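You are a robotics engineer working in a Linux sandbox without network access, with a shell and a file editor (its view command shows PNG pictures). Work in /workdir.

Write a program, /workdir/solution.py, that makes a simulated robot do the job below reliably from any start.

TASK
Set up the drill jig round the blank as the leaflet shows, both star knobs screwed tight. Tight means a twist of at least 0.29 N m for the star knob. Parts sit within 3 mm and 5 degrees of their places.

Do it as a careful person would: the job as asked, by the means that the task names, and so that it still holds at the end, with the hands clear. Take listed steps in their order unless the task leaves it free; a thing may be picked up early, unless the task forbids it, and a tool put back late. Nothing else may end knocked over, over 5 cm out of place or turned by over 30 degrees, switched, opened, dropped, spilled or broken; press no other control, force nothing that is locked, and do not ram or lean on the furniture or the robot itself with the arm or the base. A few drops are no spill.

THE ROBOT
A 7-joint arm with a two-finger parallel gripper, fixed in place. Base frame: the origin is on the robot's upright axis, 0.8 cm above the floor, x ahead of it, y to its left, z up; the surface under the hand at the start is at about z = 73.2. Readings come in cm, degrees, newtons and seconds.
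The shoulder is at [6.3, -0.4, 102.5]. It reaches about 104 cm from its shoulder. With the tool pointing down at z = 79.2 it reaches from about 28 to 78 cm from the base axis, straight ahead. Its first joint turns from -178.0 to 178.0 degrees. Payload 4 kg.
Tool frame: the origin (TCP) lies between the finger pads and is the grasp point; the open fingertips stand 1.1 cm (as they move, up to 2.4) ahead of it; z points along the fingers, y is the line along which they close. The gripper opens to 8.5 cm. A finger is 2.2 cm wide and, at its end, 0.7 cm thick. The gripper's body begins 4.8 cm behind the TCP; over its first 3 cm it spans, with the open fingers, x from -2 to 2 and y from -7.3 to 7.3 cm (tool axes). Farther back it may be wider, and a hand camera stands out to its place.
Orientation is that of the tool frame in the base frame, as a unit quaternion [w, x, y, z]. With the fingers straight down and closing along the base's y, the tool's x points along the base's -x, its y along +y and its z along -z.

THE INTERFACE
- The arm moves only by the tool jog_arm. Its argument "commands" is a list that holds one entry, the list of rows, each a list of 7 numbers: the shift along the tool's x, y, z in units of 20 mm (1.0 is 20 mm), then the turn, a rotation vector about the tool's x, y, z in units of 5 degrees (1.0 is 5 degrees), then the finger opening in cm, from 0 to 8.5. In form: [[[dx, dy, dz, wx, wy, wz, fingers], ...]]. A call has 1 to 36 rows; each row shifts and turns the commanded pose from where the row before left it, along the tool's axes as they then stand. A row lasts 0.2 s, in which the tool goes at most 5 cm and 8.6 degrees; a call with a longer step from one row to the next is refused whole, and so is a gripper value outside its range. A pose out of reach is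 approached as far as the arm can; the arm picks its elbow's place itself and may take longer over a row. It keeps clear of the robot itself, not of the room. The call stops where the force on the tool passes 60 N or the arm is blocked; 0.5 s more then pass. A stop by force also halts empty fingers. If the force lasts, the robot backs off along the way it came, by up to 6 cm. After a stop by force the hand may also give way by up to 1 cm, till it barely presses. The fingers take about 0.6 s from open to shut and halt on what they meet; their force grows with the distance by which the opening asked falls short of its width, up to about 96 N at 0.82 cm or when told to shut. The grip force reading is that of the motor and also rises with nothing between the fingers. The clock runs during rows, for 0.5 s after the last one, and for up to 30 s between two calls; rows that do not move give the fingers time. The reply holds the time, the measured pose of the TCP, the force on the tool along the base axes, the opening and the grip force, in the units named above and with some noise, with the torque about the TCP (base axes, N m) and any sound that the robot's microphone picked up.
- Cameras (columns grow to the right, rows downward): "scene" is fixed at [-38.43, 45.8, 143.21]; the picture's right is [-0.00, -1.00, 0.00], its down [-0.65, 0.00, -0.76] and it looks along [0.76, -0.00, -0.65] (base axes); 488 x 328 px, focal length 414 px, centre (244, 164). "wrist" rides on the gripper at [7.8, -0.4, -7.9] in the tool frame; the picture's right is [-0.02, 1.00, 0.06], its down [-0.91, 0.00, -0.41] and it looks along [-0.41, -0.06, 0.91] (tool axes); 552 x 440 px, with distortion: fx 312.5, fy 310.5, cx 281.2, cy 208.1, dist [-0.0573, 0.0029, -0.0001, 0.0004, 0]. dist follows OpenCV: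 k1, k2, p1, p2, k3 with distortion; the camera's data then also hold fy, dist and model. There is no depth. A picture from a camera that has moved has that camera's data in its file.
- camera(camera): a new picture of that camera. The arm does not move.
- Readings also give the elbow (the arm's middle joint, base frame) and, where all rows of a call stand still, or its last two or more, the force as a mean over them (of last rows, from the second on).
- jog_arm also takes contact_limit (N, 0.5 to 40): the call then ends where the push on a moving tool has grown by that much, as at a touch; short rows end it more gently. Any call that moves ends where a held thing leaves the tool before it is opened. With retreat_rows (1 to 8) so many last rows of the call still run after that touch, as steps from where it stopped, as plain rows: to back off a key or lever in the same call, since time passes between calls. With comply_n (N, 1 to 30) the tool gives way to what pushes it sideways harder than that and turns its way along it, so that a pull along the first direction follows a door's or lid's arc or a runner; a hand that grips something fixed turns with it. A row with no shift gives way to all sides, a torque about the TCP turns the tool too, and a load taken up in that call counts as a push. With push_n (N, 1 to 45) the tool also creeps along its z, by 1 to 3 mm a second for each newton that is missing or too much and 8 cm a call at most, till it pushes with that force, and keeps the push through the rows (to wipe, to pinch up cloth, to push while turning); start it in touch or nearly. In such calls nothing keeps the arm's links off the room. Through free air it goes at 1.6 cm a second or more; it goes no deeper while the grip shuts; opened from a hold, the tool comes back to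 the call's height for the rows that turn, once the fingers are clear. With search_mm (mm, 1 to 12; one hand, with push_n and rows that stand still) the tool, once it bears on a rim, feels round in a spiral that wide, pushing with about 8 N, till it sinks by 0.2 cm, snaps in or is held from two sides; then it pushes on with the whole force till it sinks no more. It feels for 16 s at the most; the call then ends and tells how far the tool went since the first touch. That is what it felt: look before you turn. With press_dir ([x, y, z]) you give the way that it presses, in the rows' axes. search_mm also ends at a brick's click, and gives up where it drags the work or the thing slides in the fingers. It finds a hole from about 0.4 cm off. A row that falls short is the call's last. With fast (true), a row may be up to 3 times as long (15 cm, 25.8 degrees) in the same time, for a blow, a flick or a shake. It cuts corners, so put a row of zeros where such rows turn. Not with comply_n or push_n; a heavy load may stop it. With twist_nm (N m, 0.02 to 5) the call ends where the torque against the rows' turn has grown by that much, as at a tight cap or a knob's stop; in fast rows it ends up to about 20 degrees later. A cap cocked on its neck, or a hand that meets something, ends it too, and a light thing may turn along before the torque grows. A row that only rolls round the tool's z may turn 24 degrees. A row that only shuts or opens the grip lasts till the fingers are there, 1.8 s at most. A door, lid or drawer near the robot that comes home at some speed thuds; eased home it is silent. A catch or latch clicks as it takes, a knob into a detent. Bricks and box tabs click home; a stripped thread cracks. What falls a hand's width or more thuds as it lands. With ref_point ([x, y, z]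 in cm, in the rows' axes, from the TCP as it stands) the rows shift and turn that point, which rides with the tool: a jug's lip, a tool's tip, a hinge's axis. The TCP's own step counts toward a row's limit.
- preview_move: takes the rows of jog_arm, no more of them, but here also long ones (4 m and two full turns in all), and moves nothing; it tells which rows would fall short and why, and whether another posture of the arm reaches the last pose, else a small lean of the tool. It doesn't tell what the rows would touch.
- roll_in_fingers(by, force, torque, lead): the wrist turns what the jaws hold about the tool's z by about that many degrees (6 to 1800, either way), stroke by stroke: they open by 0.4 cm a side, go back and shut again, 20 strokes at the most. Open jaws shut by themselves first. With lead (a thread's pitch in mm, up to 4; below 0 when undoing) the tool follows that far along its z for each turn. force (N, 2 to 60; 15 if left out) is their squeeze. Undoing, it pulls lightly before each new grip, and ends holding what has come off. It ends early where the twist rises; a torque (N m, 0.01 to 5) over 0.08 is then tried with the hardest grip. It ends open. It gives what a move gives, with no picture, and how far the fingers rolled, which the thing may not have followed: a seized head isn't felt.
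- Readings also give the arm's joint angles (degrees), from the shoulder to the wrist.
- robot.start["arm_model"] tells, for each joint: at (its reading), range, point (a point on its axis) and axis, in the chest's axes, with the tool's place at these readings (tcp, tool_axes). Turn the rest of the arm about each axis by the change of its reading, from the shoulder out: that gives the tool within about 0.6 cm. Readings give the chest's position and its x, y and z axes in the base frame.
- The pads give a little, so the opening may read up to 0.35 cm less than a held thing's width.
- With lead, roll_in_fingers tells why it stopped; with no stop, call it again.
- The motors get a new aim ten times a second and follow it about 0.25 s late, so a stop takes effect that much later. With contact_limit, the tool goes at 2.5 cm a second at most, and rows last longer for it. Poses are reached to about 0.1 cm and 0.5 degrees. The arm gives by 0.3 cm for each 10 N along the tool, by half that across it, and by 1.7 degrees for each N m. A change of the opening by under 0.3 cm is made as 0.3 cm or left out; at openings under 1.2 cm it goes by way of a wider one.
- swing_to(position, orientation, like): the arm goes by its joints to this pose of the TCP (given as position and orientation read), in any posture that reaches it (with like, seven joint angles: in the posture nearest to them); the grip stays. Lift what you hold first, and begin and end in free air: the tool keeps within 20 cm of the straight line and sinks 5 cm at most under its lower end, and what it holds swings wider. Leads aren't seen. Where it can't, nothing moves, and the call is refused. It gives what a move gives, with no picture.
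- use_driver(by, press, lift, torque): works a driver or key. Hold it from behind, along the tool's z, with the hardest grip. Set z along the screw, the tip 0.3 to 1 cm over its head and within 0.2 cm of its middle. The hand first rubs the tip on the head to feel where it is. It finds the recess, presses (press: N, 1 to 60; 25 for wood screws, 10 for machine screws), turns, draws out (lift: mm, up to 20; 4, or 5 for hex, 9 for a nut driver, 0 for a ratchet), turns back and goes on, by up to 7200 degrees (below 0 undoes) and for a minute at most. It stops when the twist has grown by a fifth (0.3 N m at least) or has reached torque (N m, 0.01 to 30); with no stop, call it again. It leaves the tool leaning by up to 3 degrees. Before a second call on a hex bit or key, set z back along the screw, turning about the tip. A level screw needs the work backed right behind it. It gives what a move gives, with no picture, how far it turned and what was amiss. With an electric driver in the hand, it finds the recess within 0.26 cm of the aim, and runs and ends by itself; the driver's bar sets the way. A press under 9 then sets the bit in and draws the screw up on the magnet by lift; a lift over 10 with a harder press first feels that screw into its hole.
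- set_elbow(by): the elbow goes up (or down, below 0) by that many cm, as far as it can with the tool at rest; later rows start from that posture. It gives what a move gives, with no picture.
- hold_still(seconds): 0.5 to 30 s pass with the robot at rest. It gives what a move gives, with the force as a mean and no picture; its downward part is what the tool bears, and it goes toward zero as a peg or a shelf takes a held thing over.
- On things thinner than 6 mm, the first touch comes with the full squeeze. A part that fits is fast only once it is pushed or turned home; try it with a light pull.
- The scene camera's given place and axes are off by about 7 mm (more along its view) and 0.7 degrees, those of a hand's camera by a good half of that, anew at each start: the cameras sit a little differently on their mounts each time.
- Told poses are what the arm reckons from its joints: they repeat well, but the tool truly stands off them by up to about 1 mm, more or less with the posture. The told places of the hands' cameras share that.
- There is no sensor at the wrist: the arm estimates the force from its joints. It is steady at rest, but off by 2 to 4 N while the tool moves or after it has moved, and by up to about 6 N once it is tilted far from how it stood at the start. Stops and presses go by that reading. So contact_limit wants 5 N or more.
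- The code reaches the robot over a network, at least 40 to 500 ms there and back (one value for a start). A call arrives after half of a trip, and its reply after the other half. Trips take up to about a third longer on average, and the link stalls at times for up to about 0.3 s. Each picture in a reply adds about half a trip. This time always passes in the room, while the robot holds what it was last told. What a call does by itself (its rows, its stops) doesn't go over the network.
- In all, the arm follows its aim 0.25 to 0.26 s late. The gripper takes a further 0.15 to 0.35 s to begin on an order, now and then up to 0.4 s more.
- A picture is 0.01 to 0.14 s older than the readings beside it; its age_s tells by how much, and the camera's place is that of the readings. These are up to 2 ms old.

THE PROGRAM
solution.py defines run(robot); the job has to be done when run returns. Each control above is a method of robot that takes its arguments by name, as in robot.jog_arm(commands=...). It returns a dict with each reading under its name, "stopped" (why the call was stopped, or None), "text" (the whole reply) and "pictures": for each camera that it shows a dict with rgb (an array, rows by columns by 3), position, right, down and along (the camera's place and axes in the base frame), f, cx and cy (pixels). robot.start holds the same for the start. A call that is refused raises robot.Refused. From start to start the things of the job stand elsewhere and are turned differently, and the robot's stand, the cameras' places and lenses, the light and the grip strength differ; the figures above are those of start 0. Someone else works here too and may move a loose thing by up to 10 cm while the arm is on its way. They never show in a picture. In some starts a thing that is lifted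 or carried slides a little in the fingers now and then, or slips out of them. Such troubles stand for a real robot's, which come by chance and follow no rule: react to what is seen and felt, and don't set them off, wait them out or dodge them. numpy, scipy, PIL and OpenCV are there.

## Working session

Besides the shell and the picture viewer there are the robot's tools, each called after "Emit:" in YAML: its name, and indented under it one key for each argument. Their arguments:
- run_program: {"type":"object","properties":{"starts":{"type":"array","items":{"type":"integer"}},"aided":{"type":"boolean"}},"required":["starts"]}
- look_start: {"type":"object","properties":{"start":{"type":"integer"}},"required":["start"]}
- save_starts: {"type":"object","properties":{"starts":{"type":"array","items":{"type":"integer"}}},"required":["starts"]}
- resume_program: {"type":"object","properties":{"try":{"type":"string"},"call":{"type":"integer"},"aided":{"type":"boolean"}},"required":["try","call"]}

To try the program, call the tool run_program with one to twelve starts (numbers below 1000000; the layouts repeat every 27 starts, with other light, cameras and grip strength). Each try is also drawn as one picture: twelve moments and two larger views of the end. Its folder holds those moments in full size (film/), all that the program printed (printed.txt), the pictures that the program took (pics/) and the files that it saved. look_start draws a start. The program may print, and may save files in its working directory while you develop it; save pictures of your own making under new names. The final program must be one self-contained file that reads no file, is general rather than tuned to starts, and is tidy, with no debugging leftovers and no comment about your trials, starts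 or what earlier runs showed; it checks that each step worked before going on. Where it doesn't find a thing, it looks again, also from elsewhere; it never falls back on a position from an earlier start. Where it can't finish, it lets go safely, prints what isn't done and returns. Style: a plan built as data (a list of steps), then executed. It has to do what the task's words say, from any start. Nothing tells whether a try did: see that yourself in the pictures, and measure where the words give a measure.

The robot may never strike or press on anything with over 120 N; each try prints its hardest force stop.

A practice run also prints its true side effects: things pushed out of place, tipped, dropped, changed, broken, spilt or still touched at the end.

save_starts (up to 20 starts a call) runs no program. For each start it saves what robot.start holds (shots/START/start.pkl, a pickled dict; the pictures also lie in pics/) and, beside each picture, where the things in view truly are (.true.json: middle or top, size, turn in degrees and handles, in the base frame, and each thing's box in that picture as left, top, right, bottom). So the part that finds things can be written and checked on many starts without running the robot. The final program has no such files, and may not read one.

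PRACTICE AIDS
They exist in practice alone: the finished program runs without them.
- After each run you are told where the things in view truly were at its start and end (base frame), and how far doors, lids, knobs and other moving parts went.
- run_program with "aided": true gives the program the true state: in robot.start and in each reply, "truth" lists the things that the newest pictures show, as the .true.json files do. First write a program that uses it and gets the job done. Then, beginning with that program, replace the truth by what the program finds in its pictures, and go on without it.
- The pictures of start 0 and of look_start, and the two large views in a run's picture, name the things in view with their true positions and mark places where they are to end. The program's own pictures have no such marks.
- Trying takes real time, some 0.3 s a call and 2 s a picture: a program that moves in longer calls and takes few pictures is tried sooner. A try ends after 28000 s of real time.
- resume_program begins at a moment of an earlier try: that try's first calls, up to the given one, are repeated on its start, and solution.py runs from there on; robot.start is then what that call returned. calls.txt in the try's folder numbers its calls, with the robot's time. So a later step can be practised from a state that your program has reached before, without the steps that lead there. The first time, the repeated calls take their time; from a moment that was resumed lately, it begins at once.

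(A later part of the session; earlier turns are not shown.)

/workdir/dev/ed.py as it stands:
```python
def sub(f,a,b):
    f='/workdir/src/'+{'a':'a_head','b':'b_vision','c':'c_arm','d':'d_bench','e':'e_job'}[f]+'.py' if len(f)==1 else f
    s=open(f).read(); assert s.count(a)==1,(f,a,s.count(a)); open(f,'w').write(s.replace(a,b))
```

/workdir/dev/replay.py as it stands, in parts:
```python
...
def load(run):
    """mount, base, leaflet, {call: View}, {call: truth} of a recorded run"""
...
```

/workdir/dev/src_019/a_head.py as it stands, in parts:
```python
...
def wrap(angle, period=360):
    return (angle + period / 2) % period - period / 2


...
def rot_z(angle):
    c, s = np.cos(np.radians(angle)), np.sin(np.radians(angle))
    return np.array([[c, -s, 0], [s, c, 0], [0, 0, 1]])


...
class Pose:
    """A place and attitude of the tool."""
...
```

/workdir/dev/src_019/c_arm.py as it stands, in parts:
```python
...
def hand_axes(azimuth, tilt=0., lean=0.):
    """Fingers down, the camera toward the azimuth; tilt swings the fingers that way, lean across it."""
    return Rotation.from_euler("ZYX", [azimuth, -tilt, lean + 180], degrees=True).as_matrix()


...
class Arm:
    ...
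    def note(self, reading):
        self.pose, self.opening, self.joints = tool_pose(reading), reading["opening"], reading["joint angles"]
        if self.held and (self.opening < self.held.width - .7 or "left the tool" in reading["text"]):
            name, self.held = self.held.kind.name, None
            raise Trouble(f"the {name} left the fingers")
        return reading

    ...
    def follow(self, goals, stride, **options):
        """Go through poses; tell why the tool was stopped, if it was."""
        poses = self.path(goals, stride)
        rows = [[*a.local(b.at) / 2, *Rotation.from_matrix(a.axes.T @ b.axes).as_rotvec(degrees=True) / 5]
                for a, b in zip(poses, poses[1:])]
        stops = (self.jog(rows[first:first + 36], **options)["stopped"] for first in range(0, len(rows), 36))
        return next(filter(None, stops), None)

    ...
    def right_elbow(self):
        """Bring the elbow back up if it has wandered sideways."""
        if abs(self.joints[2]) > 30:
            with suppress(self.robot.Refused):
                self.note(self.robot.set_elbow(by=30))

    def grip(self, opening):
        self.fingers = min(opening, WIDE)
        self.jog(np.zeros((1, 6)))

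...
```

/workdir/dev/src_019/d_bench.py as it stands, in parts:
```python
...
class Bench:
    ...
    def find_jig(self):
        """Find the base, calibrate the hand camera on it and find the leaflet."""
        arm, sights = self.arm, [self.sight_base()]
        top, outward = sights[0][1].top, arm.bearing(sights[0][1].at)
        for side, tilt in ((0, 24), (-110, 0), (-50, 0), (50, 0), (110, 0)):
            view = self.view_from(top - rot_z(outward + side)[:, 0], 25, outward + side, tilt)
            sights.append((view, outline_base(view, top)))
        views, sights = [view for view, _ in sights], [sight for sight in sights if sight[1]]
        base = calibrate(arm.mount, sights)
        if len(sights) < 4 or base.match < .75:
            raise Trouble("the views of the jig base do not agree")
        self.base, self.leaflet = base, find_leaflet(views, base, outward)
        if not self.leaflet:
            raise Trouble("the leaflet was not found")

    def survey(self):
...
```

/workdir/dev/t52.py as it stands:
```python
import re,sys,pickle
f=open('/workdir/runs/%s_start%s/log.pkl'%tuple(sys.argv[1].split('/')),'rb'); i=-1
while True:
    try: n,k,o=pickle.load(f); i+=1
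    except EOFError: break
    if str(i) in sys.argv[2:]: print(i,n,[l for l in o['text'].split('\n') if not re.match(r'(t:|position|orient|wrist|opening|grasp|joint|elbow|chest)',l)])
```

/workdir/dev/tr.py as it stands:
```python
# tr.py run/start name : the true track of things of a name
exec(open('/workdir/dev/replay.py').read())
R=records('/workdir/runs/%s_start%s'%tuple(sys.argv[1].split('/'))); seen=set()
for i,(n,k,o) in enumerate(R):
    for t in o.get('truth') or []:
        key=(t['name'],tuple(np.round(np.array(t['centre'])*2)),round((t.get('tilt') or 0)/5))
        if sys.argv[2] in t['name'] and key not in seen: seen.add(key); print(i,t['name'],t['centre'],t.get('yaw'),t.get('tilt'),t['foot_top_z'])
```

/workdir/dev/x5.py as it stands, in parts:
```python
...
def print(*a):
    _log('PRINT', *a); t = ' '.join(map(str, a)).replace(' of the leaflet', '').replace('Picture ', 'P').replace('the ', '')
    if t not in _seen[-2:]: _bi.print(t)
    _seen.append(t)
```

```bash
cd /workdir; python3 -c "
import pickle,glob,numpy as np,os
np.set_printoptions(precision=0,suppress=True,linewidth=200)
for s in sorted(os.listdir('shots'),key=int):
    if int(s)<100: continue
    d=pickle.load(open(f'shots/{s}/start.pkl','rb'))
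    print(s,np.array(d['position']),np.array(d['joint angles']),np.array(d['elbow']))
np.set_printoptions(precision=2)
m=pickle.load(open('shots/118/start.pkl','rb'))['arm_model']
for k,v in m.items(): print(k,np.array(v).tolist())
"; cat dev/hooks.py; cat dev/build.sh; cat dev/x5.py
```

```text
118 [ 46.   4. 102.] [131. -41.  88.  97.  41.  86. 133.] [ 25. -20. 135.]
150 [-12.  44. 102.] [ 94.  27. -29.  79.  13.  77.  57.] [  5.  19. 140.]
151 [ 35.  29. 105.] [ 42.  15.  -3.  89.   1.  76. 134.] [ 15.   7. 143.]
152 [ 18.  42. 107.] [ 74.  18.   0.  81.  -0.  81. 106.] [ 10.  12. 143.]
153 [ 33.  32. 102.] [ 48.  17.  -1.  92.   0.  71. 131.] [ 15.   9. 143.]
154 [  3.  48. 104.] [94. 24.  0. 78. -0. 78. 86.] [  5.  17. 141.]
155 [ 42.  30. 107.] [ 37.  23.  -4.  74.   2.  83. 139.] [ 19.   9. 141.]
156 [ 23.  39. 103.] [ 64.  17.  -2.  89.   1.  73. 114.] [ 12.  11. 143.]
157 [ 25.  38. 104.] [ 62.  17.  -2.  86.   1.  76. 116.] [ 12.  11. 143.]
158 [ 29.  36. 107.] [ 55.  16.  -2.  83.   0.  82. 123.] [ 13.   9. 143.]
159 [ 33.  34. 103.] [ 49.  18.  -2.  87.   1.  75. 128.] [ 15.  10. 142.]
160 [ 46.   1. 103.] [-42.  26. -65.  92.  24.  77. 154.] [ 19. -13. 141.]
161 [ 34.  31. 100.] [ 48.  17.  -0.  94.   0.  68. 132.] [ 15.   9. 143.]
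162 [ 47.  27. 105.] [ 22.  27. -17.  72.   8.  82. 141.] [ 24.   6. 140.]
163 [ 50.   9. 105.] [-26.  32. -64.  81.  29.  85. 143.] [ 25. -11. 138.]
164 [ -1.  38. 108.] [95. 10. -6. 90.  1. 80. 79.] [  6.   7. 144.]
165 [ 31.  34. 102.] [ 54.  17.  -0.  91.   0.  72. 126.] [ 14.  10. 143.]
166 [ 17.  46. 103.] [ 75.  23.  -3.  81.   1.  76. 102.] [ 11.  16. 141.]
167 [ 41.  20. 106.] [  3.  17. -35.  87.  10.  79. 141.] [ 18.  -0. 143.]
168 [ 36.  24. 102.] [ 24.  12. -18.  98.   4.  70. 137.] [ 14.   3. 144.]
at [131.16, -41.22, 88.05, 96.66, 41.31, 86.19, 132.96]
range [[-175.0, 175.0], [-126.0, 126.0], [-175.0, 175.0], [2.0, 145.0], [-175.0, 175.0], [-117.0, 117.0], [-175.0, 175.0]]
point [[6.0, 0.0, -12.84], [6.4, 0.35, 0.0], [16.01, -9.66, 15.83], [24.8, -19.75, 32.07], [38.65, -4.19, 31.14], [45.84, 3.55, 30.45], [45.85, 3.58, 13.7]]
axis [[0.0, 0.0, 1.0], [-0.7529, -0.6581, 0.0], [-0.4336, 0.4961, -0.7522], [-0.5205, 0.5436, 0.6585], [-0.6803, -0.73, 0.065], [-0.7316, 0.6817, -0.0004], [-0.0013, -0.0008, 1.0]]
slides [False, False, False, False, False, False, False]
tcp [45.87, 3.59, -0.5]
tool_axes [[-1.0, 0.0004, -0.0013], [0.0004, 1.0, 0.0008], [0.0013, 0.0008, -1.0]]


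# ---- DEV HOOKS (not part of the final file)
import pickle as _pk, traceback as _tb, builtins as _bi
np.set_printoptions(precision=2, suppress=True, linewidth=220)
_LOG = {}
def _log(*a):
    if 'txt' not in _LOG: _LOG['txt'] = open(_LOG.get('name', 'log.txt'), 'w')
    _bi.print(*a, file=_LOG['txt'], flush=True)
def print(*a):
    _log('PRINT', *a); _bi.print(*a)
def _s(x):
    if isinstance(x, Body): return '<%s %s y%.1f t%.1f m%.2f>' % (x.kind.name, x.at, x.yaw, np.degrees(np.arccos(np.clip(x.axes[2, 2], -1, 1))), x.match)
    if isinstance(x, Pose): return '<%s %s>' % (x.at, hand_angles(x.axes))
    if isinstance(x, Step): return '#%d:%s' % (PLAN.index(x), x.kind.name)
    if isinstance(x, View): return 'view'
    if isinstance(x, float): return '%.2f' % x
    return str(x)[:80]
class _Rec:
    def __init__(s, robot, save=True):
        s._r, s.start, s.Refused, s._n, s._p = robot, robot.start, robot.Refused, 0, 0
        s._f = open('log.pkl', 'wb') if save else None
        s._dump('start', {}, robot.start)
    def _dump(s, name, k, o):
        if not s._f: return
        o = dict(o); o['pictures'] = {c: {**p, 'rgb': cv2.imencode('.png', np.asarray(p['rgb']))[1]} for c, p in o.get('pictures', {}).items()}
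        _pk.dump((name, k, o), s._f); s._f.flush()
    def __getattr__(s, name):
        def call(**k):
            o = getattr(s._r, name)(**k); s._n += 1; s._dump(name, k, o)
            opt = {a: b for a, b in k.items() if a not in ('commands', 'press_dir')}
            if name == 'camera':
                s._p += 1; _log('    %d pic %d' % (s._n, s._p)); _LOG['truth'] = o.get('truth')
            elif 'position' in o:
                _LOG['truth'] = o.get('truth') or _LOG.get('truth')
                r = k['commands'][0] if 'commands' in k else [[0]]
                _log('    %d t%.0f %s n%d g%.1f %s -> %s F%s M%s op%.2f/%.0f %s' % (s._n, o['t'], name[:4], len(r), r[-1][-1], opt or '', _s(tool_pose(o)), np.round(o['wrist_force']), np.array(o['moment']), o['opening'], o['grasp_force'], (o['stopped'] or '')[-90:]), o.get('fingers rolled', ''), 'SHORT' * ('out of reach' in o['text']), 'J%s' % np.round(o['joint angles']).astype(int))
            else: _log('    %d %s %s' % (s._n, name, o['text'][:300]))
            return o
        return call
def _trace(cls, name, after=None):
    f = getattr(cls, name, None)
    if not f: return
    def g(self, *a, **k):
        if not after: _log(name, *map(_s, a))
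        r = f(self, *a, **k)
        if after: _log(' ', name, *map(_s, a), '=>', _s(r), after(self, r))
        return r
    setattr(cls, name, g)
def _true(b):
    T = _LOG.get('truth')
    if not T or b is None: return ''
    t = min(T, key=lambda t: norm(b.middle - t['centre']) + 5 * (t['name'].split()[-1] != b.kind.name.split()[-1]))
    return 'TRUE %s err %s tilt %s yaw %s' % (t['name'], np.array([*(b.middle - t['centre'])[:2], b.at[2] - t['foot_top_z'][0]]), t.get('tilt'), t.get('yaw'))
for _n in ('attempt', 'pick', 'set_down', 'insert', 'tighten', 'let_go'): _trace(Fitter, _n)
_trace(Fitter, 'see_held', lambda s, r: _s(s.arm.held) + _s(s.arm.pose.carry(s.arm.held)) + _true(s.arm.pose.carry(s.arm.held)))
_trace(Fitter, 'close_on', lambda s, r: _s(s.arm.held))
_trace(Fitter, 'proud', lambda s, r: _true(s.bench.seat([p for p in PLAN if p not in s.bench.done][0])) if len(s.bench.done) < len(PLAN) else '')
_trace(Fitter, 'press', lambda s, r: _true(s.bench.seat([p for p in PLAN if p not in s.bench.done][0])))
_trace(Fitter, 'check_tip', lambda s, r: 'tip %.3f' % (s.arm.opening / s.bench.base.scale))
_trace(Fitter, 'start_thread', lambda s, r: '')
_trace(Fitter, 'wrench', lambda s, r: '')
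_trace(Bench, 'inspect', lambda s, r: _true(r))
_trace(Bench, 'refind', lambda s, r: _true(r))
_trace(Bench, 'track_jig', lambda s, r: _true(r))
_trace(Bench, 'survey', lambda s, r: '\n     ' + '\n     '.join(map(_s, s.loose)))
_trace(Bench, 'find_jig', lambda s, r: '%s s%.3f %s' % (_s(s.base), s.base.scale, s.arm.mount.error))
_run = run
def run(robot, save=True):
    try: _run(_Rec(robot, save))
    except Exception: print(_tb.format_exc()[-700:])
_POS = {'0': [39.4, 28.9, 103.8], '1': [31.2, 37.5, 105.8], '2': [-3.3, 44.7, 102.3], '3': [7.6, 36.9, 107.6], '4': [47.5, 9.5, 102.1], '5': [46.0, 2.4, 107.0], '6': [45.2, 8.4, 106.9], '7': [22.9, 39.8, 102.1], '8': [26.0, 37.8, 107.2], '9': [43.8, 32.1, 105.5], '10': [12.0, 48.9, 101.2], '11': [42.6, 7.9, 109.2], '12': [-1.8, 45.9, 101.8], '13': [49.1, -19.6, 102.4], '14': [-7.7, 45.3, 99.7], '15': [-8.9, 45.1, 100.9], '16': [26.7, 37.5, 108.1], '17': [45.5, 29.6, 106.4], '18': [42.3, 8.8, 106.5], '19': [44.8, 10.3, 106.0], '20': [11.0, 40.8, 99.5], '21': [13.8, 46.4, 104.8], '22': [40.4, 22.0, 109.4], '23': [19.3, 37.6, 105.3], '24': [45.8, 5.2, 103.5], '25': [17.5, 42.5, 108.3], '26': [10.9, 36.0, 110.3], '27': [35.8, 28.9, 101.9], '28': [16.4, 43.0, 108.3], '29': [33.7, 30.1, 100.2], '30': [15.2, 43.5, 104.3], '31': [45.8, 4.4, 106.1], '32': [48.3, 7.4, 102.3], '33': [45.7, 4.6, 106.2]}
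def _which(robot):
    k = min(_POS, key=lambda k: norm(np.array(_POS[k]) - robot.start['position']))
    return int(k) if norm(np.array(_POS[k]) - robot.start['position']) < .2 else -1
#!/bin/bash
# dev/build.sh [final] [extra.py]
cd /workdir; cat src/*.py > solution.py
if [ "$1" != final ]; then cat dev/hooks.py $1 >> solution.py; fi
python3 -c "import ast;ast.parse(open('/workdir/solution.py').read())" && wc -l solution.py
# injected drops; a failed step is skipped so that the later ones are still tried
_PLAIN, _NDROP = {4, 14}, 2
def _run(robot):
    n = _which(robot); rng = np.random.default_rng(int(abs(sum(robot.start['position'])) * 100) + _SEED); armed = []
    drops = list(rng.choice(16, _NDROP, replace=False))
    jog, insert = Arm.jog, Fitter.insert
    def insert2(s, step):
        armed.clear()
        if PLAN.index(step) in drops: drops.remove(PLAN.index(step)); armed.append(1)
        return insert(s, step)
    def jog2(s, rows, **k):
        if armed and s.held and not k and len(rows) > 7:
            armed.clear(); i = rng.integers(2, len(rows) - 2); _log('INJECT row', i, len(rows))
            r = s.robot.jog_arm(commands=[[[*map(float, row), 0. if j < i else float(s.held.width + .8)] for j, row in enumerate(rows[:i + 4])]])
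            name, s.held = s.held.kind.name, None; s.note(r); s.fingers = s.opening
            raise Trouble('INJ ' + name)
        return jog(s, rows, **k)
    Fitter.insert, Arm.jog = insert2, jog2
    fitter = Fitter(robot)
    for step in PLAN:
        if not fitter.carry_out(step):
            print('FAILED', PLAN.index(step)); fitter.bench.done.append(step)
            if step.kind in (SPACER, PLATE, WASHER, BLANK) or not fitter.bench.table: return
    fitter.let_go(); print('END')
_SEED = 1
_seen = []
def print(*a):
    _log('PRINT', *a); t = ' '.join(map(str, a)).replace(' of the leaflet', '').replace('Picture ', 'P').replace('the ', '')
    if t not in _seen[-2:]: _bi.print(t)
    _seen.append(t)
```

```bash
cd /workdir && python3 - <<'E'
exec(open('dev/ed.py').read())
sub('c','''    def grip(self, opening):''','''    def unfold(self):
        """If the shoulder or the wrist is folded over to its other side, draw the hand in, high up, and swing it back."""
        bearing = float(self.bearing(self.pose.at))
        if abs(wrap(self.joints[0] - bearing)) > 90 or self.joints[5] < 0:
            pose = Pose(self.shoulder + rot_z(bearing) @ [36, 0, 3], hand_axes(bearing))
            self.right_elbow()
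            self.follow([pose], 4)
            orientation = np.roll(Rotation.from_matrix(pose.axes).as_quat(), 1).tolist()
            self.note(self.robot.swing_to(position=pose.at.tolist(), orientation=orientation, like=[bearing, 12, 0, 90, 0, 78, 0]))

    def grip(self, opening):''')
sub('d','''        if not self.leaflet:
            self.find_jig()
''','''        self.arm.unfold()
        if not self.leaflet:
            self.find_jig()
''')
E
grep -n 'PRINT\|INJECT\|^attempt\|^pick\|inspect\|refind\|close_on\|set_down' runs/019_start108/log.txt | sed -n '/attempt #1[23]/,$p' | cut -c1-260 | head -50; python3 dev/tr.py 019/108 washer | tail -30 | cut -c1-200
```

```text
458:attempt #12:washer
459:pick <washer [51.17 39.38 74.96] y49.2 t0.0 m0.84> #12:washer
462:  refind <washer [51.17 39.38 74.96] y49.2 t0.0 m0.84> view => <washer [51.25 39.26 74.96] y0.0 t0.0 m0.84> TRUE thick washer err [-0.05 -0.04  0.16] tilt 0 yaw 126.0
466:  close_on <washer [51.25 39.26 74.96] y0.0 t0.0 m0.84> => None <washer [0.01 0.   2.23] y25.3 t180.0 m0.84>
480:attempt #13:washer
481:pick <washer [55.74 32.32 74.88] y49.2 t0.0 m0.81> #13:washer
484:  refind <washer [55.74 32.32 74.88] y49.2 t0.0 m0.81> view => <washer [55.76 32.22 74.88] y49.2 t0.0 m0.82> TRUE thick washer err [-0.04  0.02  0.08] tilt 0 yaw -77.0
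488:  close_on <washer [55.76 32.22 74.88] y49.2 t0.0 m0.82> => None <washer [-0.02 -0.    2.24] y-23.8 t179.8 m0.82>
490:INJECT row 7 35
492:PRINT Picture 8 of the leaflet: INJ washer.
518:  inspect <washer [57.58 41.62 73.33] y-51.6 t2.3 m0.87> => <washer [57.59 41.55 73.26] y0.0 t0.0 m0.89> TRUE thick washer err [-0.11  0.05 -0.04] tilt 0 yaw -63.0
523:attempt #13:washer
524:pick <washer [57.59 41.55 73.26] y0.0 t0.0 m0.89> #13:washer
527:  refind <washer [57.59 41.55 73.26] y0.0 t0.0 m0.89> view => <washer [57.58 41.56 73.26] y0.0 t0.0 m0.83> TRUE thick washer err [-0.12  0.06 -0.04] tilt 0 yaw -63.0
531:PRINT Picture 8 of the leaflet: the fingers missed the washer.
558:  inspect <washer [59.46 34.69 73.32] y-103.4 t5.8 m0.84> => <washer [59.44 34.63 73.26] y154.3 t0.0 m0.86> TRUE thick washer err [-0.06  0.03 -0.04] tilt 0 yaw 19.0
563:attempt #13:washer
564:pick <washer [59.44 34.63 73.26] y154.3 t0.0 m0.86> #13:washer
567:  refind <washer [59.44 34.63 73.26] y154.3 t0.0 m0.86> view => <washer [59.39 34.57 73.26] y0.0 t0.0 m0.82> TRUE thick washer err [-0.11 -0.03 -0.04] tilt 0 yaw 19.0
571:PRINT Picture 8 of the leaflet: the fingers missed the washer.
599:  inspect <washer [60.16 34.97 73.37] y0.1 t0.9 m0.87> => <washer [60.18 34.95 73.26] y-103.0 t0.0 m0.89> TRUE thick washer err [-0.12  0.05 -0.04] tilt 0 yaw 27.0
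604:attempt #13:washer
605:pick <washer [60.18 34.95 73.26] y-103.0 t0.0 m0.89> #13:washer
609:  refind <washer [60.18 34.95 73.26] y-103.0 t0.0 m0.89> view => <washer [60.15 34.81 73.26] y-103.0 t0.0 m0.60> TRUE thick washer err [-0.15 -0.09 -0.04] tilt 0 yaw 27.0
613:  close_on <washer [60.15 34.81 73.26] y-103.0 t0.0 m0.60> => None <washer [-0.01 -0.    2.67] y149.7 t179.9 m0.60>
616:PRINT Picture 8 of the leaflet: the washer left the fingers.
643:  inspect <washer [76.17 41.47 74.44] y54.1 t74.5 m0.60> => <washer [79.08 45.68 74.56] y108.7 t85.6 m0.62> TRUE thick washer err [30.3  -1.66 -4.14] tilt 0 yaw 109.0
650:  inspect <washer [60.26 26.78 77.08] y-36.0 t72.3 m0.59> => <washer [66.1  30.32 74.52] y144.3 t74.1 m0.47> TRUE thick washer err [ 17.33 -17.04  -4.18] tilt 0 yaw 109.0
651:  inspect <washer [85.44 54.52 74.37] y-35.8 t74.2 m0.52> => <washer [85.44 54.52 74.37] y-35.8 t74.2 m0.52> TRUE thick washer err [37.02  6.87 -4.33] tilt 0 yaw 109.0
656:attempt #13:washer
657:pick <washer [79.08 45.68 74.56] y108.7 t85.6 m0.62> #13:washer
660:  refind <washer [79.08 45.68 74.56] y108.7 t85.6 m0.62> view => <washer [79.08 45.68 74.56] y108.7 t85.6 m0.62> TRUE thick washer err [30.3  -1.66 -4.14] tilt 0 yaw 109.0
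664:PRINT Picture 8 of the leaflet: the fingers missed the washer.
691:  inspect <washer [76.13 41.49 74.05] y54.2 t74.2 m0.72> => <washer [79.02 45.63 74.56] y110.5 t85.2 m0.68> TRUE thick washer err [30.24 -1.72 -4.14] tilt 0 yaw 109.0
699:  inspect <washer [60.8  27.37 77.03] y-36.0 t71.8 m0.59> => <washer [67.03 31.43 74.52] y144.3 t74.4 m0.47> TRUE thick washer err [ 18.26 -15.92  -4.18] tilt 0 yaw 109.0
704:attempt #13:washer
705:pick <washer [79.02 45.63 74.56] y110.5 t85.2 m0.68> #13:washer
709:  refind <washer [79.02 45.63 74.56] y110.5 t85.2 m0.68> view => <washer [79.02 45.63 74.56] y110.5 t85.2 m0.68> TRUE thick washer err [30.24 -1.72 -4.14] tilt 0 yaw 109.0
713:PRINT Picture 8 of the leaflet: the fingers missed the washer.
740:  inspect <washer [76.21 41.44 74.12] y54.2 t73.6 m0.70> => <washer [78.92 45.51 74.56] y150.1 t85.4 m0.63> TRUE thick washer err [30.15 -1.84 -4.14] tilt 0 yaw 109.0
749:  inspect <washer [37.34 54.56 78.05] y-125.2 t89.3 m0.61> => <washer [38.32 53.69 76.25] y43.8 t90.6 m0.73> TRUE locating pin err [-0.15 -2.97  2.35] tilt 0 yaw -124.0
754:attempt #13:washer
755:pick <washer [38.32 53.69 76.25] y43.8 t90.6 m0.73> #13:washer
759:  refind <washer [38.32 53.69 76.25] y43.8 t90.6 m0.73> view => None 
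760:PRINT Picture 8 of the leaflet: the washer is not where it was.
787:  inspect <washer [76.22 41.43 74.13] y54.2 t73.9 m0.69> => <washer [78.95 45.55 74.56] y111.1 t85.0 m0.65> TRUE thick washer err [30.17 -1.8  -4.14] tilt 0 yaw 109.0
788:  inspect <washer [85.62 54.68 74.3 ] y-36.0 t70.6 m0.60> => <washer [85.62 54.68 74.3 ] y-36.0 t70.6 m0.60> TRUE thick washer err [37.2   7.05 -4.4 ] tilt 0 yaw 109.0
793:attempt #13:washer
794:pick <washer [78.95 45.55 74.56] y111.1 t85.0 m0.65> #13:washer
798:  refind <washer [78.95 45.55 74.56] y111.1 t85.0 m0.65> view => <washer [78.95 45.55 74.56] y111.1 t85.0 m0.65> TRUE thick washer err [30.17 -1.8  -4.14] tilt 0 yaw 109.0
0 thick washer [51.3, 39.3, 75.0] 126.0 0 [74.8, 75.3]
0 thick washer [55.8, 32.2, 75.0] -77.0 0 [74.8, 75.3]
310 thick washer [48.5, 47.5, 81.1] 109.0 0 [80.9, 81.4]
313 thick washer [48.6, 47.5, 78.9] 109.0 0 [78.7, 79.2]
322 thick washer [55.8, 32.3, 75.0] -77.0 0 [74.8, 75.3]
323 thick washer [57.7, 41.5, 73.5] -63.0 0 [73.3, 73.7]
352 thick washer [58.2, 39.3, 73.5] -45.0 1 [73.3, 73.8]
353 thick washer [59.5, 34.6, 73.5] 19.0 0 [73.3, 73.7]
382 thick washer [60.3, 34.9, 73.5] 27.0 0 [73.3, 73.7]
415 thick washer [83.9, 23.3, 0.6] -83.0 85 [-1.3, 2.4]
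416 thick washer [85.4, 23.1, -0.5] -95.0 0 [-0.7, -0.3]
```

```bash
cd /workdir && for s in 106 111 112 113 114 115 116 117 120 122; do echo -n "$s: "; awk '/^tighten/{printf "T "} /roll/{ if ($0 ~ /twist/) printf "r! "; else printf "r "} /push_n.: 30/{n++} /wrench/{printf "W%d=%s ", n-1, $3; n=0} /proud #1[45]/{printf "h%s | ", $5}' runs/019_start$s/log.txt; echo; done; grep -n -B6 'fell short' runs/019_start122/log.txt runs/019_start111/log.txt | cut -c6-260
```

```text
106: T r r r! W8=0.14 r! W13=0.78 h-0.07 | T r r r! W18=0.53 h0.01 | 
111: T r r r! W13=0.76 h0.12 | T r r r! W9=-0.03 r! W6=0.62 h0.10 | 
112: T r r r! W8=0.04 r! W8=-0.17 r! W5=0.59 h-0.04 | T r r r! W8=0.08 r! W8=-0.29 r! W6=0.58 h0.03 | 
113: T r r r! W8=-0.06 r! W9=0.06 r! W3=0.69 h0.03 | T r r r! W8=-0.05 r! W10=0.13 r! W3=0.62 h0.03 | 
114: T r r r! W15=0.60 h0.11 | T r r r! W12=0.65 h0.06 | 
115: T r r r! W17=0.59 h0.09 | T r r r r! W8=0.10 r! W7=0.59 h0.06 | 
116: T r r r r! W14=0.57 h0.03 | T r r r r! W12=0.59 h0.09 | 
117: T r r r r! W12=0.61 h0.07 | T r r r r! W13=0.56 h0.09 | 
120: T r r r! W10=0.58 h0.07 | T r r r! W13=0.61 h0.13 | 
122: T r r r! W8=-0.08 r! W8=-0.01 r! W8=0.63 h0.15 | T r! W8=-0.02 r! W8=0.04 r! W8=-0.03 r! W8=-0.10 r! W8=-0.04 r! T r! W17=-0.00 r! W8=-0.14 r! W8=0.01 r! W8=-0.12 r! W8=-0.10 r! W8=-0.04 r! W8=-0.02 r! W8=-0.02 r! W8=-0.04 r! W8=-0.04 r! W8=0.02 r! W8=-0.03 r! W8=0.10 r! W8=0.09 r! W8=-0.05 r! W12=0.57 h0.12 | 
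019_start122/log.txt-869-    614 t1519 jog_ n3 g0.0 {'push_n': 30} -> <[31.73 70.05 84.25] [-0.46  3.65  3.68]> F[-1. -0. 30.] M[-0.75 -0.29 -0.07] op3.83/90    J[ 70  76  -4  10   6  89 -71]
019_start122/log.txt-870-    615 t1520 jog_ n3 g0.0 {'push_n': 30} -> <[31.73 70.05 84.25] [-2.53  3.7   3.75]> F[-1.  2. 30.] M[-0.91 -0.58 -0.18] op3.83/89    J[ 70  76  -4  10   6  89 -73]
019_start122/log.txt-871-    616 t1522 jog_ n3 g0.0 {'push_n': 30} -> <[31.73 70.05 84.25] [-4.83  3.51  3.94]> F[ 0. -0. 28.] M[-0.93 -0.35 -0.02] op3.83/89    J[ 70  76  -4   9   6  90 -76]
019_start122/log.txt-872-    617 t1524 jog_ n1 g4.9  -> <[31.73 70.06 84.24] [-4.82  3.51  3.82]> F[-1. -0. -0.] M[ 0.19 -0.1  -0.07] op4.93/0    J[ 70  76  -3   9   6  90 -76]
019_start122/log.txt-873-    618 t1525 jog_ n2 g4.9  -> <[31.06 69.28 82.49] [-4.53  1.92  3.63]> F[ 1. 12. -8.] M[-0.1   0.29  0.  ] op4.96/4    J[ 70  72  -4  21   5  83 -76]
019_start122/log.txt-874-    619 t1526 jog_ n3 g4.9  -> <[31.78 68.84 86.8 ] [-4.96  3.96  3.96]> F[-1. -2.  1.] M[ 0.49 -0.2  -0.09] op4.93/0    J[ 70  70  -3  19   6  86 -76]
019_start122/log.txt:875:PRINT Picture 9 of the leaflet: the arm fell short of its goal.

019_start111/log.txt-375-    254 pic 55
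019_start111/log.txt-376-    255 t493 jog_ n6 g8.5  -> <[10.07 62.57 95.05] [50.27 10.01 -0.26]> F[0. 1. 1.] M[-0.23  0.2  -0.02] op8.51/0    J[ 98  42  18  64  -6  67 -33]
019_start111/log.txt-377-    256 pic 56
019_start111/log.txt-378-    257 t496 jog_ n7 g8.5  -> <[18.98 48.42 95.28] [49.91 23.85  0.1 ]> F[-0.  1.  0.] M[-0.24  0.03 -0.15] op8.51/0    J[ 94  19  15 108  12  34 -40]
019_start111/log.txt-379-    258 pic 57
019_start111/log.txt-380-    259 t497 jog_ n7 g8.5  -> <[18.96 48.45 95.26] [49.94 23.81 -0.01]> F[-0.  1.  0.] M[-0.25  0.02 -0.16] op8.51/0   SHORT J[ 94  19  15 108  13  34 -40]
019_start111/log.txt:381:PRINT Picture 7 of the leaflet: the arm fell short of its goal.
```

```bash
cd /workdir && python3 dev/t52.py 019/111 259 | cut -c1-900; sed -n 381,392p runs/019_start111/log.txt | cut -c1-200; echo; sed -n 524,531p runs/019_start108/log.txt | cut -c1-230;  sed -n 564,571p runs/019_start108/log.txt | cut -c1-230; sed -n 605,616p runs/019_start108/log.txt | cut -c1-230
```

```text
259 jog_arm ['moment: [-0.25, 0.02, -0.16]', "out of reach, approached as far as the arm can: row 2 (row 2: the arm would meet the robot's body; short by 3.4 cm and 3.0 degrees)"]
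PRINT Picture 7 of the leaflet: the arm fell short of its goal.
let_go
    260 t498 jog_ n1 g8.5  -> <[18.96 48.45 95.27] [49.94 23.81 -0.01]> F[-0.  1.  0.] M[-0.24  0.01 -0.15] op8.51/0    J[ 94  19  15 108  13  34 -40]
    261 t500 jog_ n7 g8.5  -> <[28.49 61.19 95.18] [49.85 30.25  0.14]> F[-0. -0.  2.] M[-0.27  0.12  0.05] op8.51/0    J[ 83  34  12  86  10  33 -32]
    262 pic 58
    263 t502 jog_ n8 g8.5  -> <[15.44 73.78 95.07] [50.03 31.74 -0.34]> F[-1.  1.  1.] M[-0.2  -0.1  -0.02] op8.51/0    J[ 98  48  16  59  11  49 -45]
    264 pic 59
    265 t504 jog_ n6 g8.5  -> <[10.07 62.53 94.86] [49.84 10.36  0.5 ]> F[ 0.  1. -0.] M[-0.1   0.22  0.09] op8.51/0    J[ 92  41   7  65   2  66 -38]
    266 pic 60
    267 t506 jog_ n7 g8.5  -> <[19.07 48.44 95.48] [50.23 24.01 -0.17]> F[0. 2. 0.] M[-0.44  0.21 -0.05] op8.51/0    J[ 94  19  15 107  13  34 -40]
    268 pic 61
    269 t508 jog_ n7 g8.5  -> <[35.03 42.59 94.74] [49.8   8.06 -0.07]> F[ 0.  1. -0.] M[0.03 0.12 0.04] op8.51/0    J[62 27  9 90 -4 55 -2]

pick <washer [57.59 41.55 73.26] y0.0 t0.0 m0.89> #13:washer
    348 t777 jog_ n20 g4.9  -> <[57.51 41.62 80.22] [ 6.19 -0.13 -0.22]> F[-0.  1. -1.] M[ 0.03 -0.02  0.07] op4.92/0    J[ 40  62   4  50  -4  69 -31]
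    349 pic 78
  refind <washer [57.59 41.55 73.26] y0.0 t0.0 m0.89> view => <washer [57.58 41.56 73.26] y0.0 t0.0 m0.83> TRUE thick washer err [-0.12  0.06 -0.04] tilt 0 yaw -63.0
    350 t779 jog_ n4 g3.9 {'contact_limit': 12} -> <[57.56 41.52 78.74] [6.31 0.24 0.22]> F[-2.  0. -1.] M[ 0.   -0.24  0.22] op3.92/0    J[ 40  62   4  51  -4  66 -31]
    351 t781 jog_ n8 g3.9 {'contact_limit': 12} -> <[57.65 41.53 75.81] [ 5.73 -0.25 -0.33]> F[-1.  1. -0.] M[-0.16 -0.38  0.11] op3.92/0    J[ 40  65   4  51  -4  65 -31]
    352 t783 jog_ n1 g0.0  -> <[57.86 41.84 76.93] [ 5.85  0.34 -0.13]> F[0. 3. 6.] M[-0.37 -0.12  0.11] op0.00/62    J[ 40  64   4  50  -4  66 -31]
PRINT Picture 8 of the leaflet: the fingers missed the washer.
pick <washer [59.44 34.63 73.26] y154.3 t0.0 m0.86> #13:washer
    378 t855 jog_ n12 g4.9  -> <[59.38 34.67 80.23] [64.17  0.02  0.26]> F[-1.  0. -1.] M[-0.08 -0.18  0.11] op4.92/0    J[ 28  58 -12  58  11  65  25]
    379 pic 90
  refind <washer [59.44 34.63 73.26] y154.3 t0.0 m0.86> view => <washer [59.39 34.57 73.26] y0.0 t0.0 m0.82> TRUE thick washer err [-0.11 -0.03 -0.04] tilt 0 yaw 19.0
    380 t857 jog_ n4 g3.9 {'contact_limit': 12} -> <[59.35 34.55 78.87] [64.17  0.01 -0.41]> F[-1.  1. -1.] M[-0.23 -0.32  0.13] op3.92/0    J[ 28  59 -12  60  12  62  24]
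    381 t859 jog_ n8 g3.9 {'contact_limit': 12} -> <[59.37 34.55 76.11] [64.27 -0.13  0.22]> F[-2.  0.  6.] M[-0.21  0.02 -0.02] op3.92/1    J[ 28  61 -12  60  12  60  25]
    382 t861 jog_ n1 g0.0  -> <[59.53 34.64 76.26] [64.42  0.03  0.26]> F[0. 1. 7.] M[-0.22 -0.19  0.03] op0.00/69    J[ 28  62 -12  59  12  60  25]
PRINT Picture 8 of the leaflet: the fingers missed the washer.
pick <washer [60.18 34.95 73.26] y-103.0 t0.0 m0.89> #13:washer
    409 t933 set_ n1 g0.0 {'by': 30} -> <[58.92 35.99 85.74] [132.71  -0.01  -0.26]> F[-1.  0. -0.] M[ 0.01 -0.22 -0.08] op8.51/0   SHORT J[ 27  56 -18  54  16  72  90]
    410 t936 jog_ n14 g4.9  -> <[60.24 34.94 80.33] [47.13 -0.16  0.2 ]> F[-1. -0.  1.] M[ 0.01 -0.2  -0.03] op4.92/0    J[33 59  0 56  0 66 15]
    411 pic 102
  refind <washer [60.18 34.95 73.26] y-103.0 t0.0 m0.89> view => <washer [60.15 34.81 73.26] y-103.0 t0.0 m0.60> TRUE thick washer err [-0.15 -0.09 -0.04] tilt 0 yaw 27.0
    412 t939 jog_ n4 g3.9 {'contact_limit': 12} -> <[60.18 34.81 78.72] [47.13  0.26  0.01]> F[-2.  0. -1.] M[-0.09 -0.35 -0.01] op3.92/0    J[33 59  0 58  0 63 15]
    413 t941 jog_ n8 g3.9 {'contact_limit': 12} -> <[60.09 34.82 75.77] [46.67  0.01 -0.26]> F[-3.  1. -0.] M[-0.08 -0.68  0.25] op3.92/0    J[33 62  0 58  0 60 14]
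    414 t943 jog_ n1 g0.0  -> <[60.14 34.82 75.93] [46.67  0.12 -0.3 ]> F[-4. -0.  9.] M[-0.23 -0.7   0.19] op2.52/95    J[33 62  0 58  0 60 14]
  close_on <washer [60.15 34.81 73.26] y-103.0 t0.0 m0.60> => None <washer [-0.01 -0.    2.67] y149.7 t179.9 m0.60>
insert #13:washer
    415 t944 jog_ n35 g0.0  -> <[60.15 34.83 76.21] [46.67  0.12 -0.3 ]> F[-2.  1. -0.] M[-0.2  -0.19 -0.04] op0.00/70 stopped in row 1: the held thing left the tool; the commanded pose is now the measured one   J[33 61  0 58  0 6
PRINT Picture 8 of the leaflet: the washer left the fingers.
```

```bash
cd /workdir && cat src/a_head.py
```

```text
"""Set up the drill jig round the blank as the leaflet shows, both star knobs screwed tight.

The hand camera is calibrated on the jig base, the table is surveyed, and each step of PLAN is
then fetched, aligned by sight, put in by feel and checked. Units: cm, degrees, N.
"""
from contextlib import suppress
from copy import copy
from dataclasses import dataclass, replace
from functools import cache, cached_property
from itertools import combinations, product

import cv2
import numpy as np
from scipy import ndimage
from scipy.optimize import least_squares
from scipy.spatial.transform import Rotation


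@dataclass(frozen=True, eq=False)
class Kind:
    """A part's shape at scale 1; z counts up from its foot."""
    name: str
    tints: tuple        # the ranges of its face's colour, see tint()
    face: float         # height of its broad top face
    drums: tuple = ()   # upright cylinders: x, radius, foot, top
    block: tuple = ()   # length, width, height
    holes: tuple = ()   # in the face: x, y, radius
    lobes: float = 0    # depth of the six notches round the last drum
    width: float = 0    # between the pads
    low: float = 0      # how far down the fingertips reach
    rest: float = 0     # the height of the stand that it may be kept on

    @property
    def head(self):
        """Its widest drum."""
        return max(self.drums, key=lambda drum: drum[1])


BLUE = ((-2, -.2), (-2, -.1), (-2, 2))
RED = ((.6, 3), (-.4, 3), (-2, 2))
ORANGE = ((.35, .8), (.3, 3), (-.2, 2))
GOLD = ((0, .45), (.4, 4), (-.6, 2))
STEEL = ((-.15, .15), (-.15, .15), (-.4, 2))
DARK = ((-.15, .15), (-.2, .15), (-3, .1))
BLACK = ((-.15, .15), (-.2, .15), (-3, -.65))

BASE = Kind("jig base", BLUE, 1.8, ((-9, .5, 1.8, 7.3), (9, .5, 1.8, 7.3)), (22.4, 9, 1.8),
            ((-5.6, 0, .565), (5.6, 0, .565), (0, -1.7, .565), (0, 1.7, .565)))
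BUTTON = Kind("rest button", BLACK, 2.3, ((0, .46, 0, 1.1), (0, .885, 1.1, 2.3)),
              width=1.78, low=1.4)
PIN = Kind("locating pin", STEEL, 2.3, ((0, .48, 0, 1.1), (0, .885, 1.1, 2.3), (0, .38, 2.3, 3.25)),
           width=1.78, low=1.4)
BLANK = Kind("blank", STEEL, 1.2, block=(13.6, 5.4, 1.2), holes=((-5.6, 0, .425), (5.6, 0, .425)),
             width=5.4, low=.25)
SPACER = Kind("spacer", STEEL, 3, ((0, 1.1, 0, 3),), holes=((0, 0, .55),), width=2.2, low=1.4)
PLATE = Kind("bush plate", ORANGE, 1, block=(21.2, 4, 1),
             holes=((-9, 0, .545), (-4.2, 0, .785), (-1.4, 0, .935),
                    (1.4, 0, .935), (4.2, 0, .785), (9, 0, .545)), width=4, low=.2, rest=1.15)
GOLD_BUSH = Kind("gold bush", GOLD, 2.3, ((0, .73, 0, 1.2), (0, 1.05, 1.2, 2.3)),
                 holes=((0, 0, .28),), width=2.08, low=1.5)
BLACK_BUSH = Kind("black bush", BLACK, 2.3, ((0, .88, 0, 1.2), (0, 1.2, 1.2, 2.3)),
                  holes=((0, 0, .45),), width=2.38, low=1.5)
WASHER = Kind("washer", DARK, .5, ((0, 1.4, 0, .5),), holes=((0, 0, .53),), width=2.8, low=-.2, rest=1.5)
KNOB = Kind("star knob", RED, 2.9, ((0, 1, 0, 1.75), (0, 2.03, 1.75, 2.9)), lobes=.33,
            width=3.96, low=1.55)


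@dataclass(frozen=True, eq=False)
class Step:
    """One part put in its place, in the frame of the base at scale 1."""
    panel: int          # the leaflet's picture
    kind: Kind
    seat: tuple         # where the part's foot ends
    entry: float        # how far above the seat it first meets its hole, pin or stud
    press_fit: bool = False
    screw: bool = False


PLAN = [
    Step(2, BUTTON, (0, 1.7, .7), 1.1),
    Step(2, BUTTON, (0, -1.7, .7), 1.1),
    Step(3, PIN, (-5.6, 0, .7), 1.1, press_fit=True),
    Step(3, PIN, (5.6, 0, .7), 1.1, press_fit=True),
    Step(4, BLANK, (0, 0, 3), 1),
    Step(5, SPACER, (-9, 0, 1.8), 5.5),
    Step(5, SPACER, (9, 0, 1.8), 5.5),
    Step(6, PLATE, (0, 0, 4.8), 2.5),
    Step(7, GOLD_BUSH, (-4.2, 0, 4.6), 1.2),
    Step(7, GOLD_BUSH, (4.2, 0, 4.6), 1.2),
    Step(7, BLACK_BUSH, (-1.4, 0, 4.6), 1.2),
    Step(7, BLACK_BUSH, (1.4, 0, 4.6), 1.2),
    Step(8, WASHER, (-9, 0, 5.8), 1.5),
    Step(8, WASHER, (9, 0, 5.8), 1.5),
    Step(9, KNOB, (-9, 0, 6.3), 1, screw=True),
    Step(9, KNOB, (9, 0, 6.3), 1, screw=True),
]

TABLE_GUESS = 74.0      # only aims the first pictures
WIDE = 8.5              # the gripper's full opening
BEVEL = .04             # by which a round face looks smaller than its drum
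CHAMFER = .89, .89, 1.085   # scales the star's rim to the edge that shows on its near side
SNUG, TIGHT = .08, .4   # N m; the task asks for 0.29
PITCH = 1.5             # of the studs' thread, mm
UP = np.array([0., 0., 1.])


class Trouble(Exception):
    """A step did not go as it should."""


# ---------------------------------------------------------------- geometry

def wrap(angle, period=360):
    return (angle + period / 2) % period - period / 2


def turn(vector):
    return Rotation.from_rotvec(vector, degrees=True).as_matrix()


def rot_z(angle):
    c, s = np.cos(np.radians(angle)), np.sin(np.radians(angle))
    return np.array([[c, -s, 0], [s, c, 0], [0, 0, 1]])


def arccos(cosine):
    return np.degrees(np.arccos(np.clip(cosine, -1, 1)))


def heading(vector):
    return np.degrees(np.arctan2(vector[1], vector[0]))


def norm(vectors):
    return np.linalg.norm(vectors, axis=-1)


def tip_reach(opening):
    """How far the fingertips stand ahead of the TCP."""
    return 1.1 + 5.5 * (np.sqrt(1 - ((opening / 2 - .5) / 5.715) ** 2) - .754)


def ring(centre, radius, lobes=0.):
    """Points of a level circle, each followed by its tangent."""
    a = np.linspace(0, 2 * np.pi, int(12 + 24 * radius), endpoint=False)
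    out = np.stack([np.cos(a), np.sin(a), 0 * a], 1)
    r = radius - lobes * (1 - np.cos(6 * a[:, None])) / 2
    along = r * np.cross(UP, out) - 3 * lobes * np.sin(6 * a[:, None]) * out
    return np.hstack([centre + r * out, along / norm(along)[:, None]])


def segment(a, b, gap=.3):
    """Points of a straight edge, each followed by its tangent."""
    a, b = np.array(a, float), np.array(b, float)
    count = max(2, int(norm(b - a) / gap))
    share = (np.arange(count)[:, None] + 1) / (count + 1)
    return np.hstack([a + (b - a) * share, np.tile((b - a) / norm(b - a), (count, 1))])


def slab(start, way, low, high):
    """Where lines enter and leave the space between two planes."""
    way = np.where(np.abs(way) < 1e-9, 1e-9, way)
    a, b = (low - start) / way, (high - start) / way
    return np.minimum(a, b), np.maximum(a, b)


@dataclass
class Pose:
    """A place and attitude of the tool."""
    at: np.ndarray
    axes: np.ndarray

    def world(self, points):
        return self.at + points @ self.axes.T

    def local(self, points):
        return (points - self.at) @ self.axes

    def raised(self, height):
        return Pose(self.at + height * UP, self.axes)

    def backed(self, distance):
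        return Pose(self.at - distance * self.axes[:, 2], self.axes)

    def take(self, body):
        """A body of the room in the tool's frame."""
        return replace(body, at=self.local(body.at), axes=self.axes.T @ body.axes)

    def carry(self, body):
        """A body of the tool's frame in the room."""
        return replace(body, at=self.world(body.at), axes=self.axes @ body.axes)


@dataclass(eq=False)
class Body:
    """A part at some place."""
    kind: Kind
    at: np.ndarray
    axes: np.ndarray
    scale: float
    match: float = 0.       # the share of its outline that the pictures confirm
    endwise: bool = False   # whether the fingers take it by its two ends
    play: float = 1.3       # between it and the open fingers

    @property
    def yaw(self):
        return heading(self.axes[:, 0])

    @property
    def tip(self):
        """Its angle from upright."""
        return round(arccos(self.axes[2, 2]), 1)

    @property
    def size(self):
        """How far it reaches from its middle."""
        return norm(self.skin() - self.middle).max()

    @property
    def top(self):
        return self.world(self.kind.face * UP)

    @property
    def middle(self):
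        return self.world(self.kind.face / 2 * UP)

    @property
    def width(self):
        return (self.kind.drums[-1][-1] if self.endwise else self.kind.width) * self.scale

    @property
    def opening(self):
        """The opening of the fingers that go round it."""
        return self.width + self.play

    def world(self, points):
        return self.at + self.scale * np.asarray(points, float) @ self.axes.T

    def local(self, points):
        return (points - self.at) @ self.axes / self.scale

    def posed(self, middle, axes):
        return replace(self, at=middle - self.scale * self.kind.face / 2 * axes[:, 2], axes=axes)

    def flipped(self):
        """The body turned end for end about its head."""
        _, _, foot, top = self.kind.head
        return replace(self, at=self.world((foot + top) * UP), axes=self.axes * [1, -1, -1])

    def moved(self, change, frame):
        """The body shifted, turned about the middle of its face and scaled, in a frame's axes."""
        axes, scale = turn(frame @ change[3:6]) @ self.axes, self.scale + change[6]
        at = self.top + frame @ change[:3] - scale * self.kind.face * axes[:, 2]
        return replace(self, at=at, axes=axes, scale=scale)

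    def face_edges(self):
        kind = self.kind
        edges = [ring((x, y, kind.face), r) for x, y, r in kind.holes]
        edges += [ring((x, 0, top), r - BEVEL, kind.lobes) for x, r, _, top in kind.drums if top == kind.face]
        if kind.block:
            corners = np.array([[-.5, -.5, 1], [.5, -.5, 1], [.5, .5, 1], [-.5, .5, 1]]) * kind.block
            edges += [segment(corners[i - 1], corners[i], .5) for i in range(4)]
        return np.vstack(edges)

    def skin(self):
        """Points on its edges and broad faces, in the room."""
        kind = self.kind
        points = [ring((x, 0, z), r)[::2, :3] for x, r, foot, top in kind.drums
                  for z in np.linspace(foot, top, 2 + int((top - foot) / 1.8))]
        if kind.block:
            length, width, height = kind.block
            points.append(list(product(np.linspace(-length / 2, length / 2, int(1.3 * length)),
                                       np.linspace(-width / 2, width / 2, int(1.3 * width)), (0, height))))
        return self.world(np.vstack(points))

    def outline(self, eye):
        """The edges that show from an eye point, in the body's own frame."""
        edges = [self.face_edges()]
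        if self.kind.lobes:
            edges[0][edges[0][:, :2] @ self.local(eye)[:2] > 0, :3] *= CHAMFER
        if not self.kind.block:
            edges += [ring((0, 0, 0), r) for _, _, r in self.kind.holes]
        for x, r, foot, top in () if self.kind.block else self.kind.drums:
            lobes = self.kind.lobes if top == self.kind.face else 0
            edges.append(ring((x, 0, top if top > self.kind.face else foot), r, lobes))
            sight = self.local(eye) - [x, 0, 0]
            if norm(sight[:2]) > 3 * r and not lobes:
                for side in (-1, 1):
                    out = r * rot_z(heading(sight) + side * np.degrees(np.arccos(r / norm(sight[:2]))))[:, 0]
                    edges.append(segment(out + [x, 0, foot], out + [x, 0, top], .2))
        edges = np.vstack(edges)
        rays = self.local(eye) - edges[:, :3]
        spread = np.diff(np.cumsum(norm(np.cross(rays, edges[:, 3:])) / norm(rays)).round(), prepend=0) > 0
        return edges[spread & ~self.hides(self.world(edges[:, :3]), eye, -.02)]

    def hides(self, points, eye, margin):
        """Which points the body, grown by a margin, hides from an eye point."""
        start = self.local(points)
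        way = self.local(eye) - start
        hidden = np.zeros(len(start), bool)
        if self.kind.block:
            size = np.array(self.kind.block)
            near, far = slab(start, way, size * [-.5, -.5, 0] - margin, size * [.5, .5, 1] + margin)
            hidden |= np.maximum(near.max(1), 0) < np.minimum(far.min(1), 1)
        for x, r, foot, top in self.kind.drums:
            r += margin - (self.kind.lobes if margin < 0 and top == self.kind.face else 0)
            flat, speed = start[:, :2] - [x, 0], (way[:, :2] ** 2).sum(1) + 1e-9
            closest = -(flat * way[:, :2]).sum(1) / speed
            half = np.sqrt(np.maximum(closest ** 2 - ((flat ** 2).sum(1) - r * r) / speed, 0))
            near, far = slab(start[:, 2], way[:, 2], foot - margin, top + margin)
            hidden |= np.maximum(near, closest - half).clip(0) < np.minimum(far, closest + half).clip(None, 1)
        return hidden

    def distance(self, points):
        """How far points lie outside the body."""
        p = self.local(points)
        gaps = [np.maximum(norm(p[..., :2] - [x, 0]) - r, np.maximum(p[..., 2] - top, foot - p[..., 2]))
                for x, r, foot, top in self.kind.drums]
        if self.kind.block:
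            half = np.array(self.kind.block) / 2
            gaps.append((np.abs(p - half * UP) - half).max(-1))
        return self.scale * np.min(gaps, 0)

    def cuts(self, other):
        """Whether another body lies partly inside this one, other than in a hole."""
        points = other.skin()
        inside = self.distance(points) < -.35
        for x, y, r in self.kind.holes:
            inside &= norm(self.local(points)[:, :2] - [x, y]) > r + .2
        return inside.sum() > 3 or norm(self.middle - other.middle) < .8


@dataclass
class Leaflet:
    """The leaflet's wedge: x points behind its lower edge, y along it from the middle."""
    at: np.ndarray
    axes: np.ndarray
    half: float

    def grid(self, ups, sides):
        """Points on its face, which leans back."""
        return self.at + np.array([[[.51 * up, side, .86 * up] for side in sides] for up in ups]) @ self.axes.T

    @cached_property
    def points(self):
        """Points all over its face and its two side walls."""
        face = self.grid(np.arange(0, 34, 1.3), np.linspace(-self.half, self.half, 34))
        walls = [edge - drop * UP for edge in face[:, [0, -1]] for drop in np.arange(.7, edge[0, 2] - self.at[2], .7)]
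        return np.vstack([*face, *walls])
```

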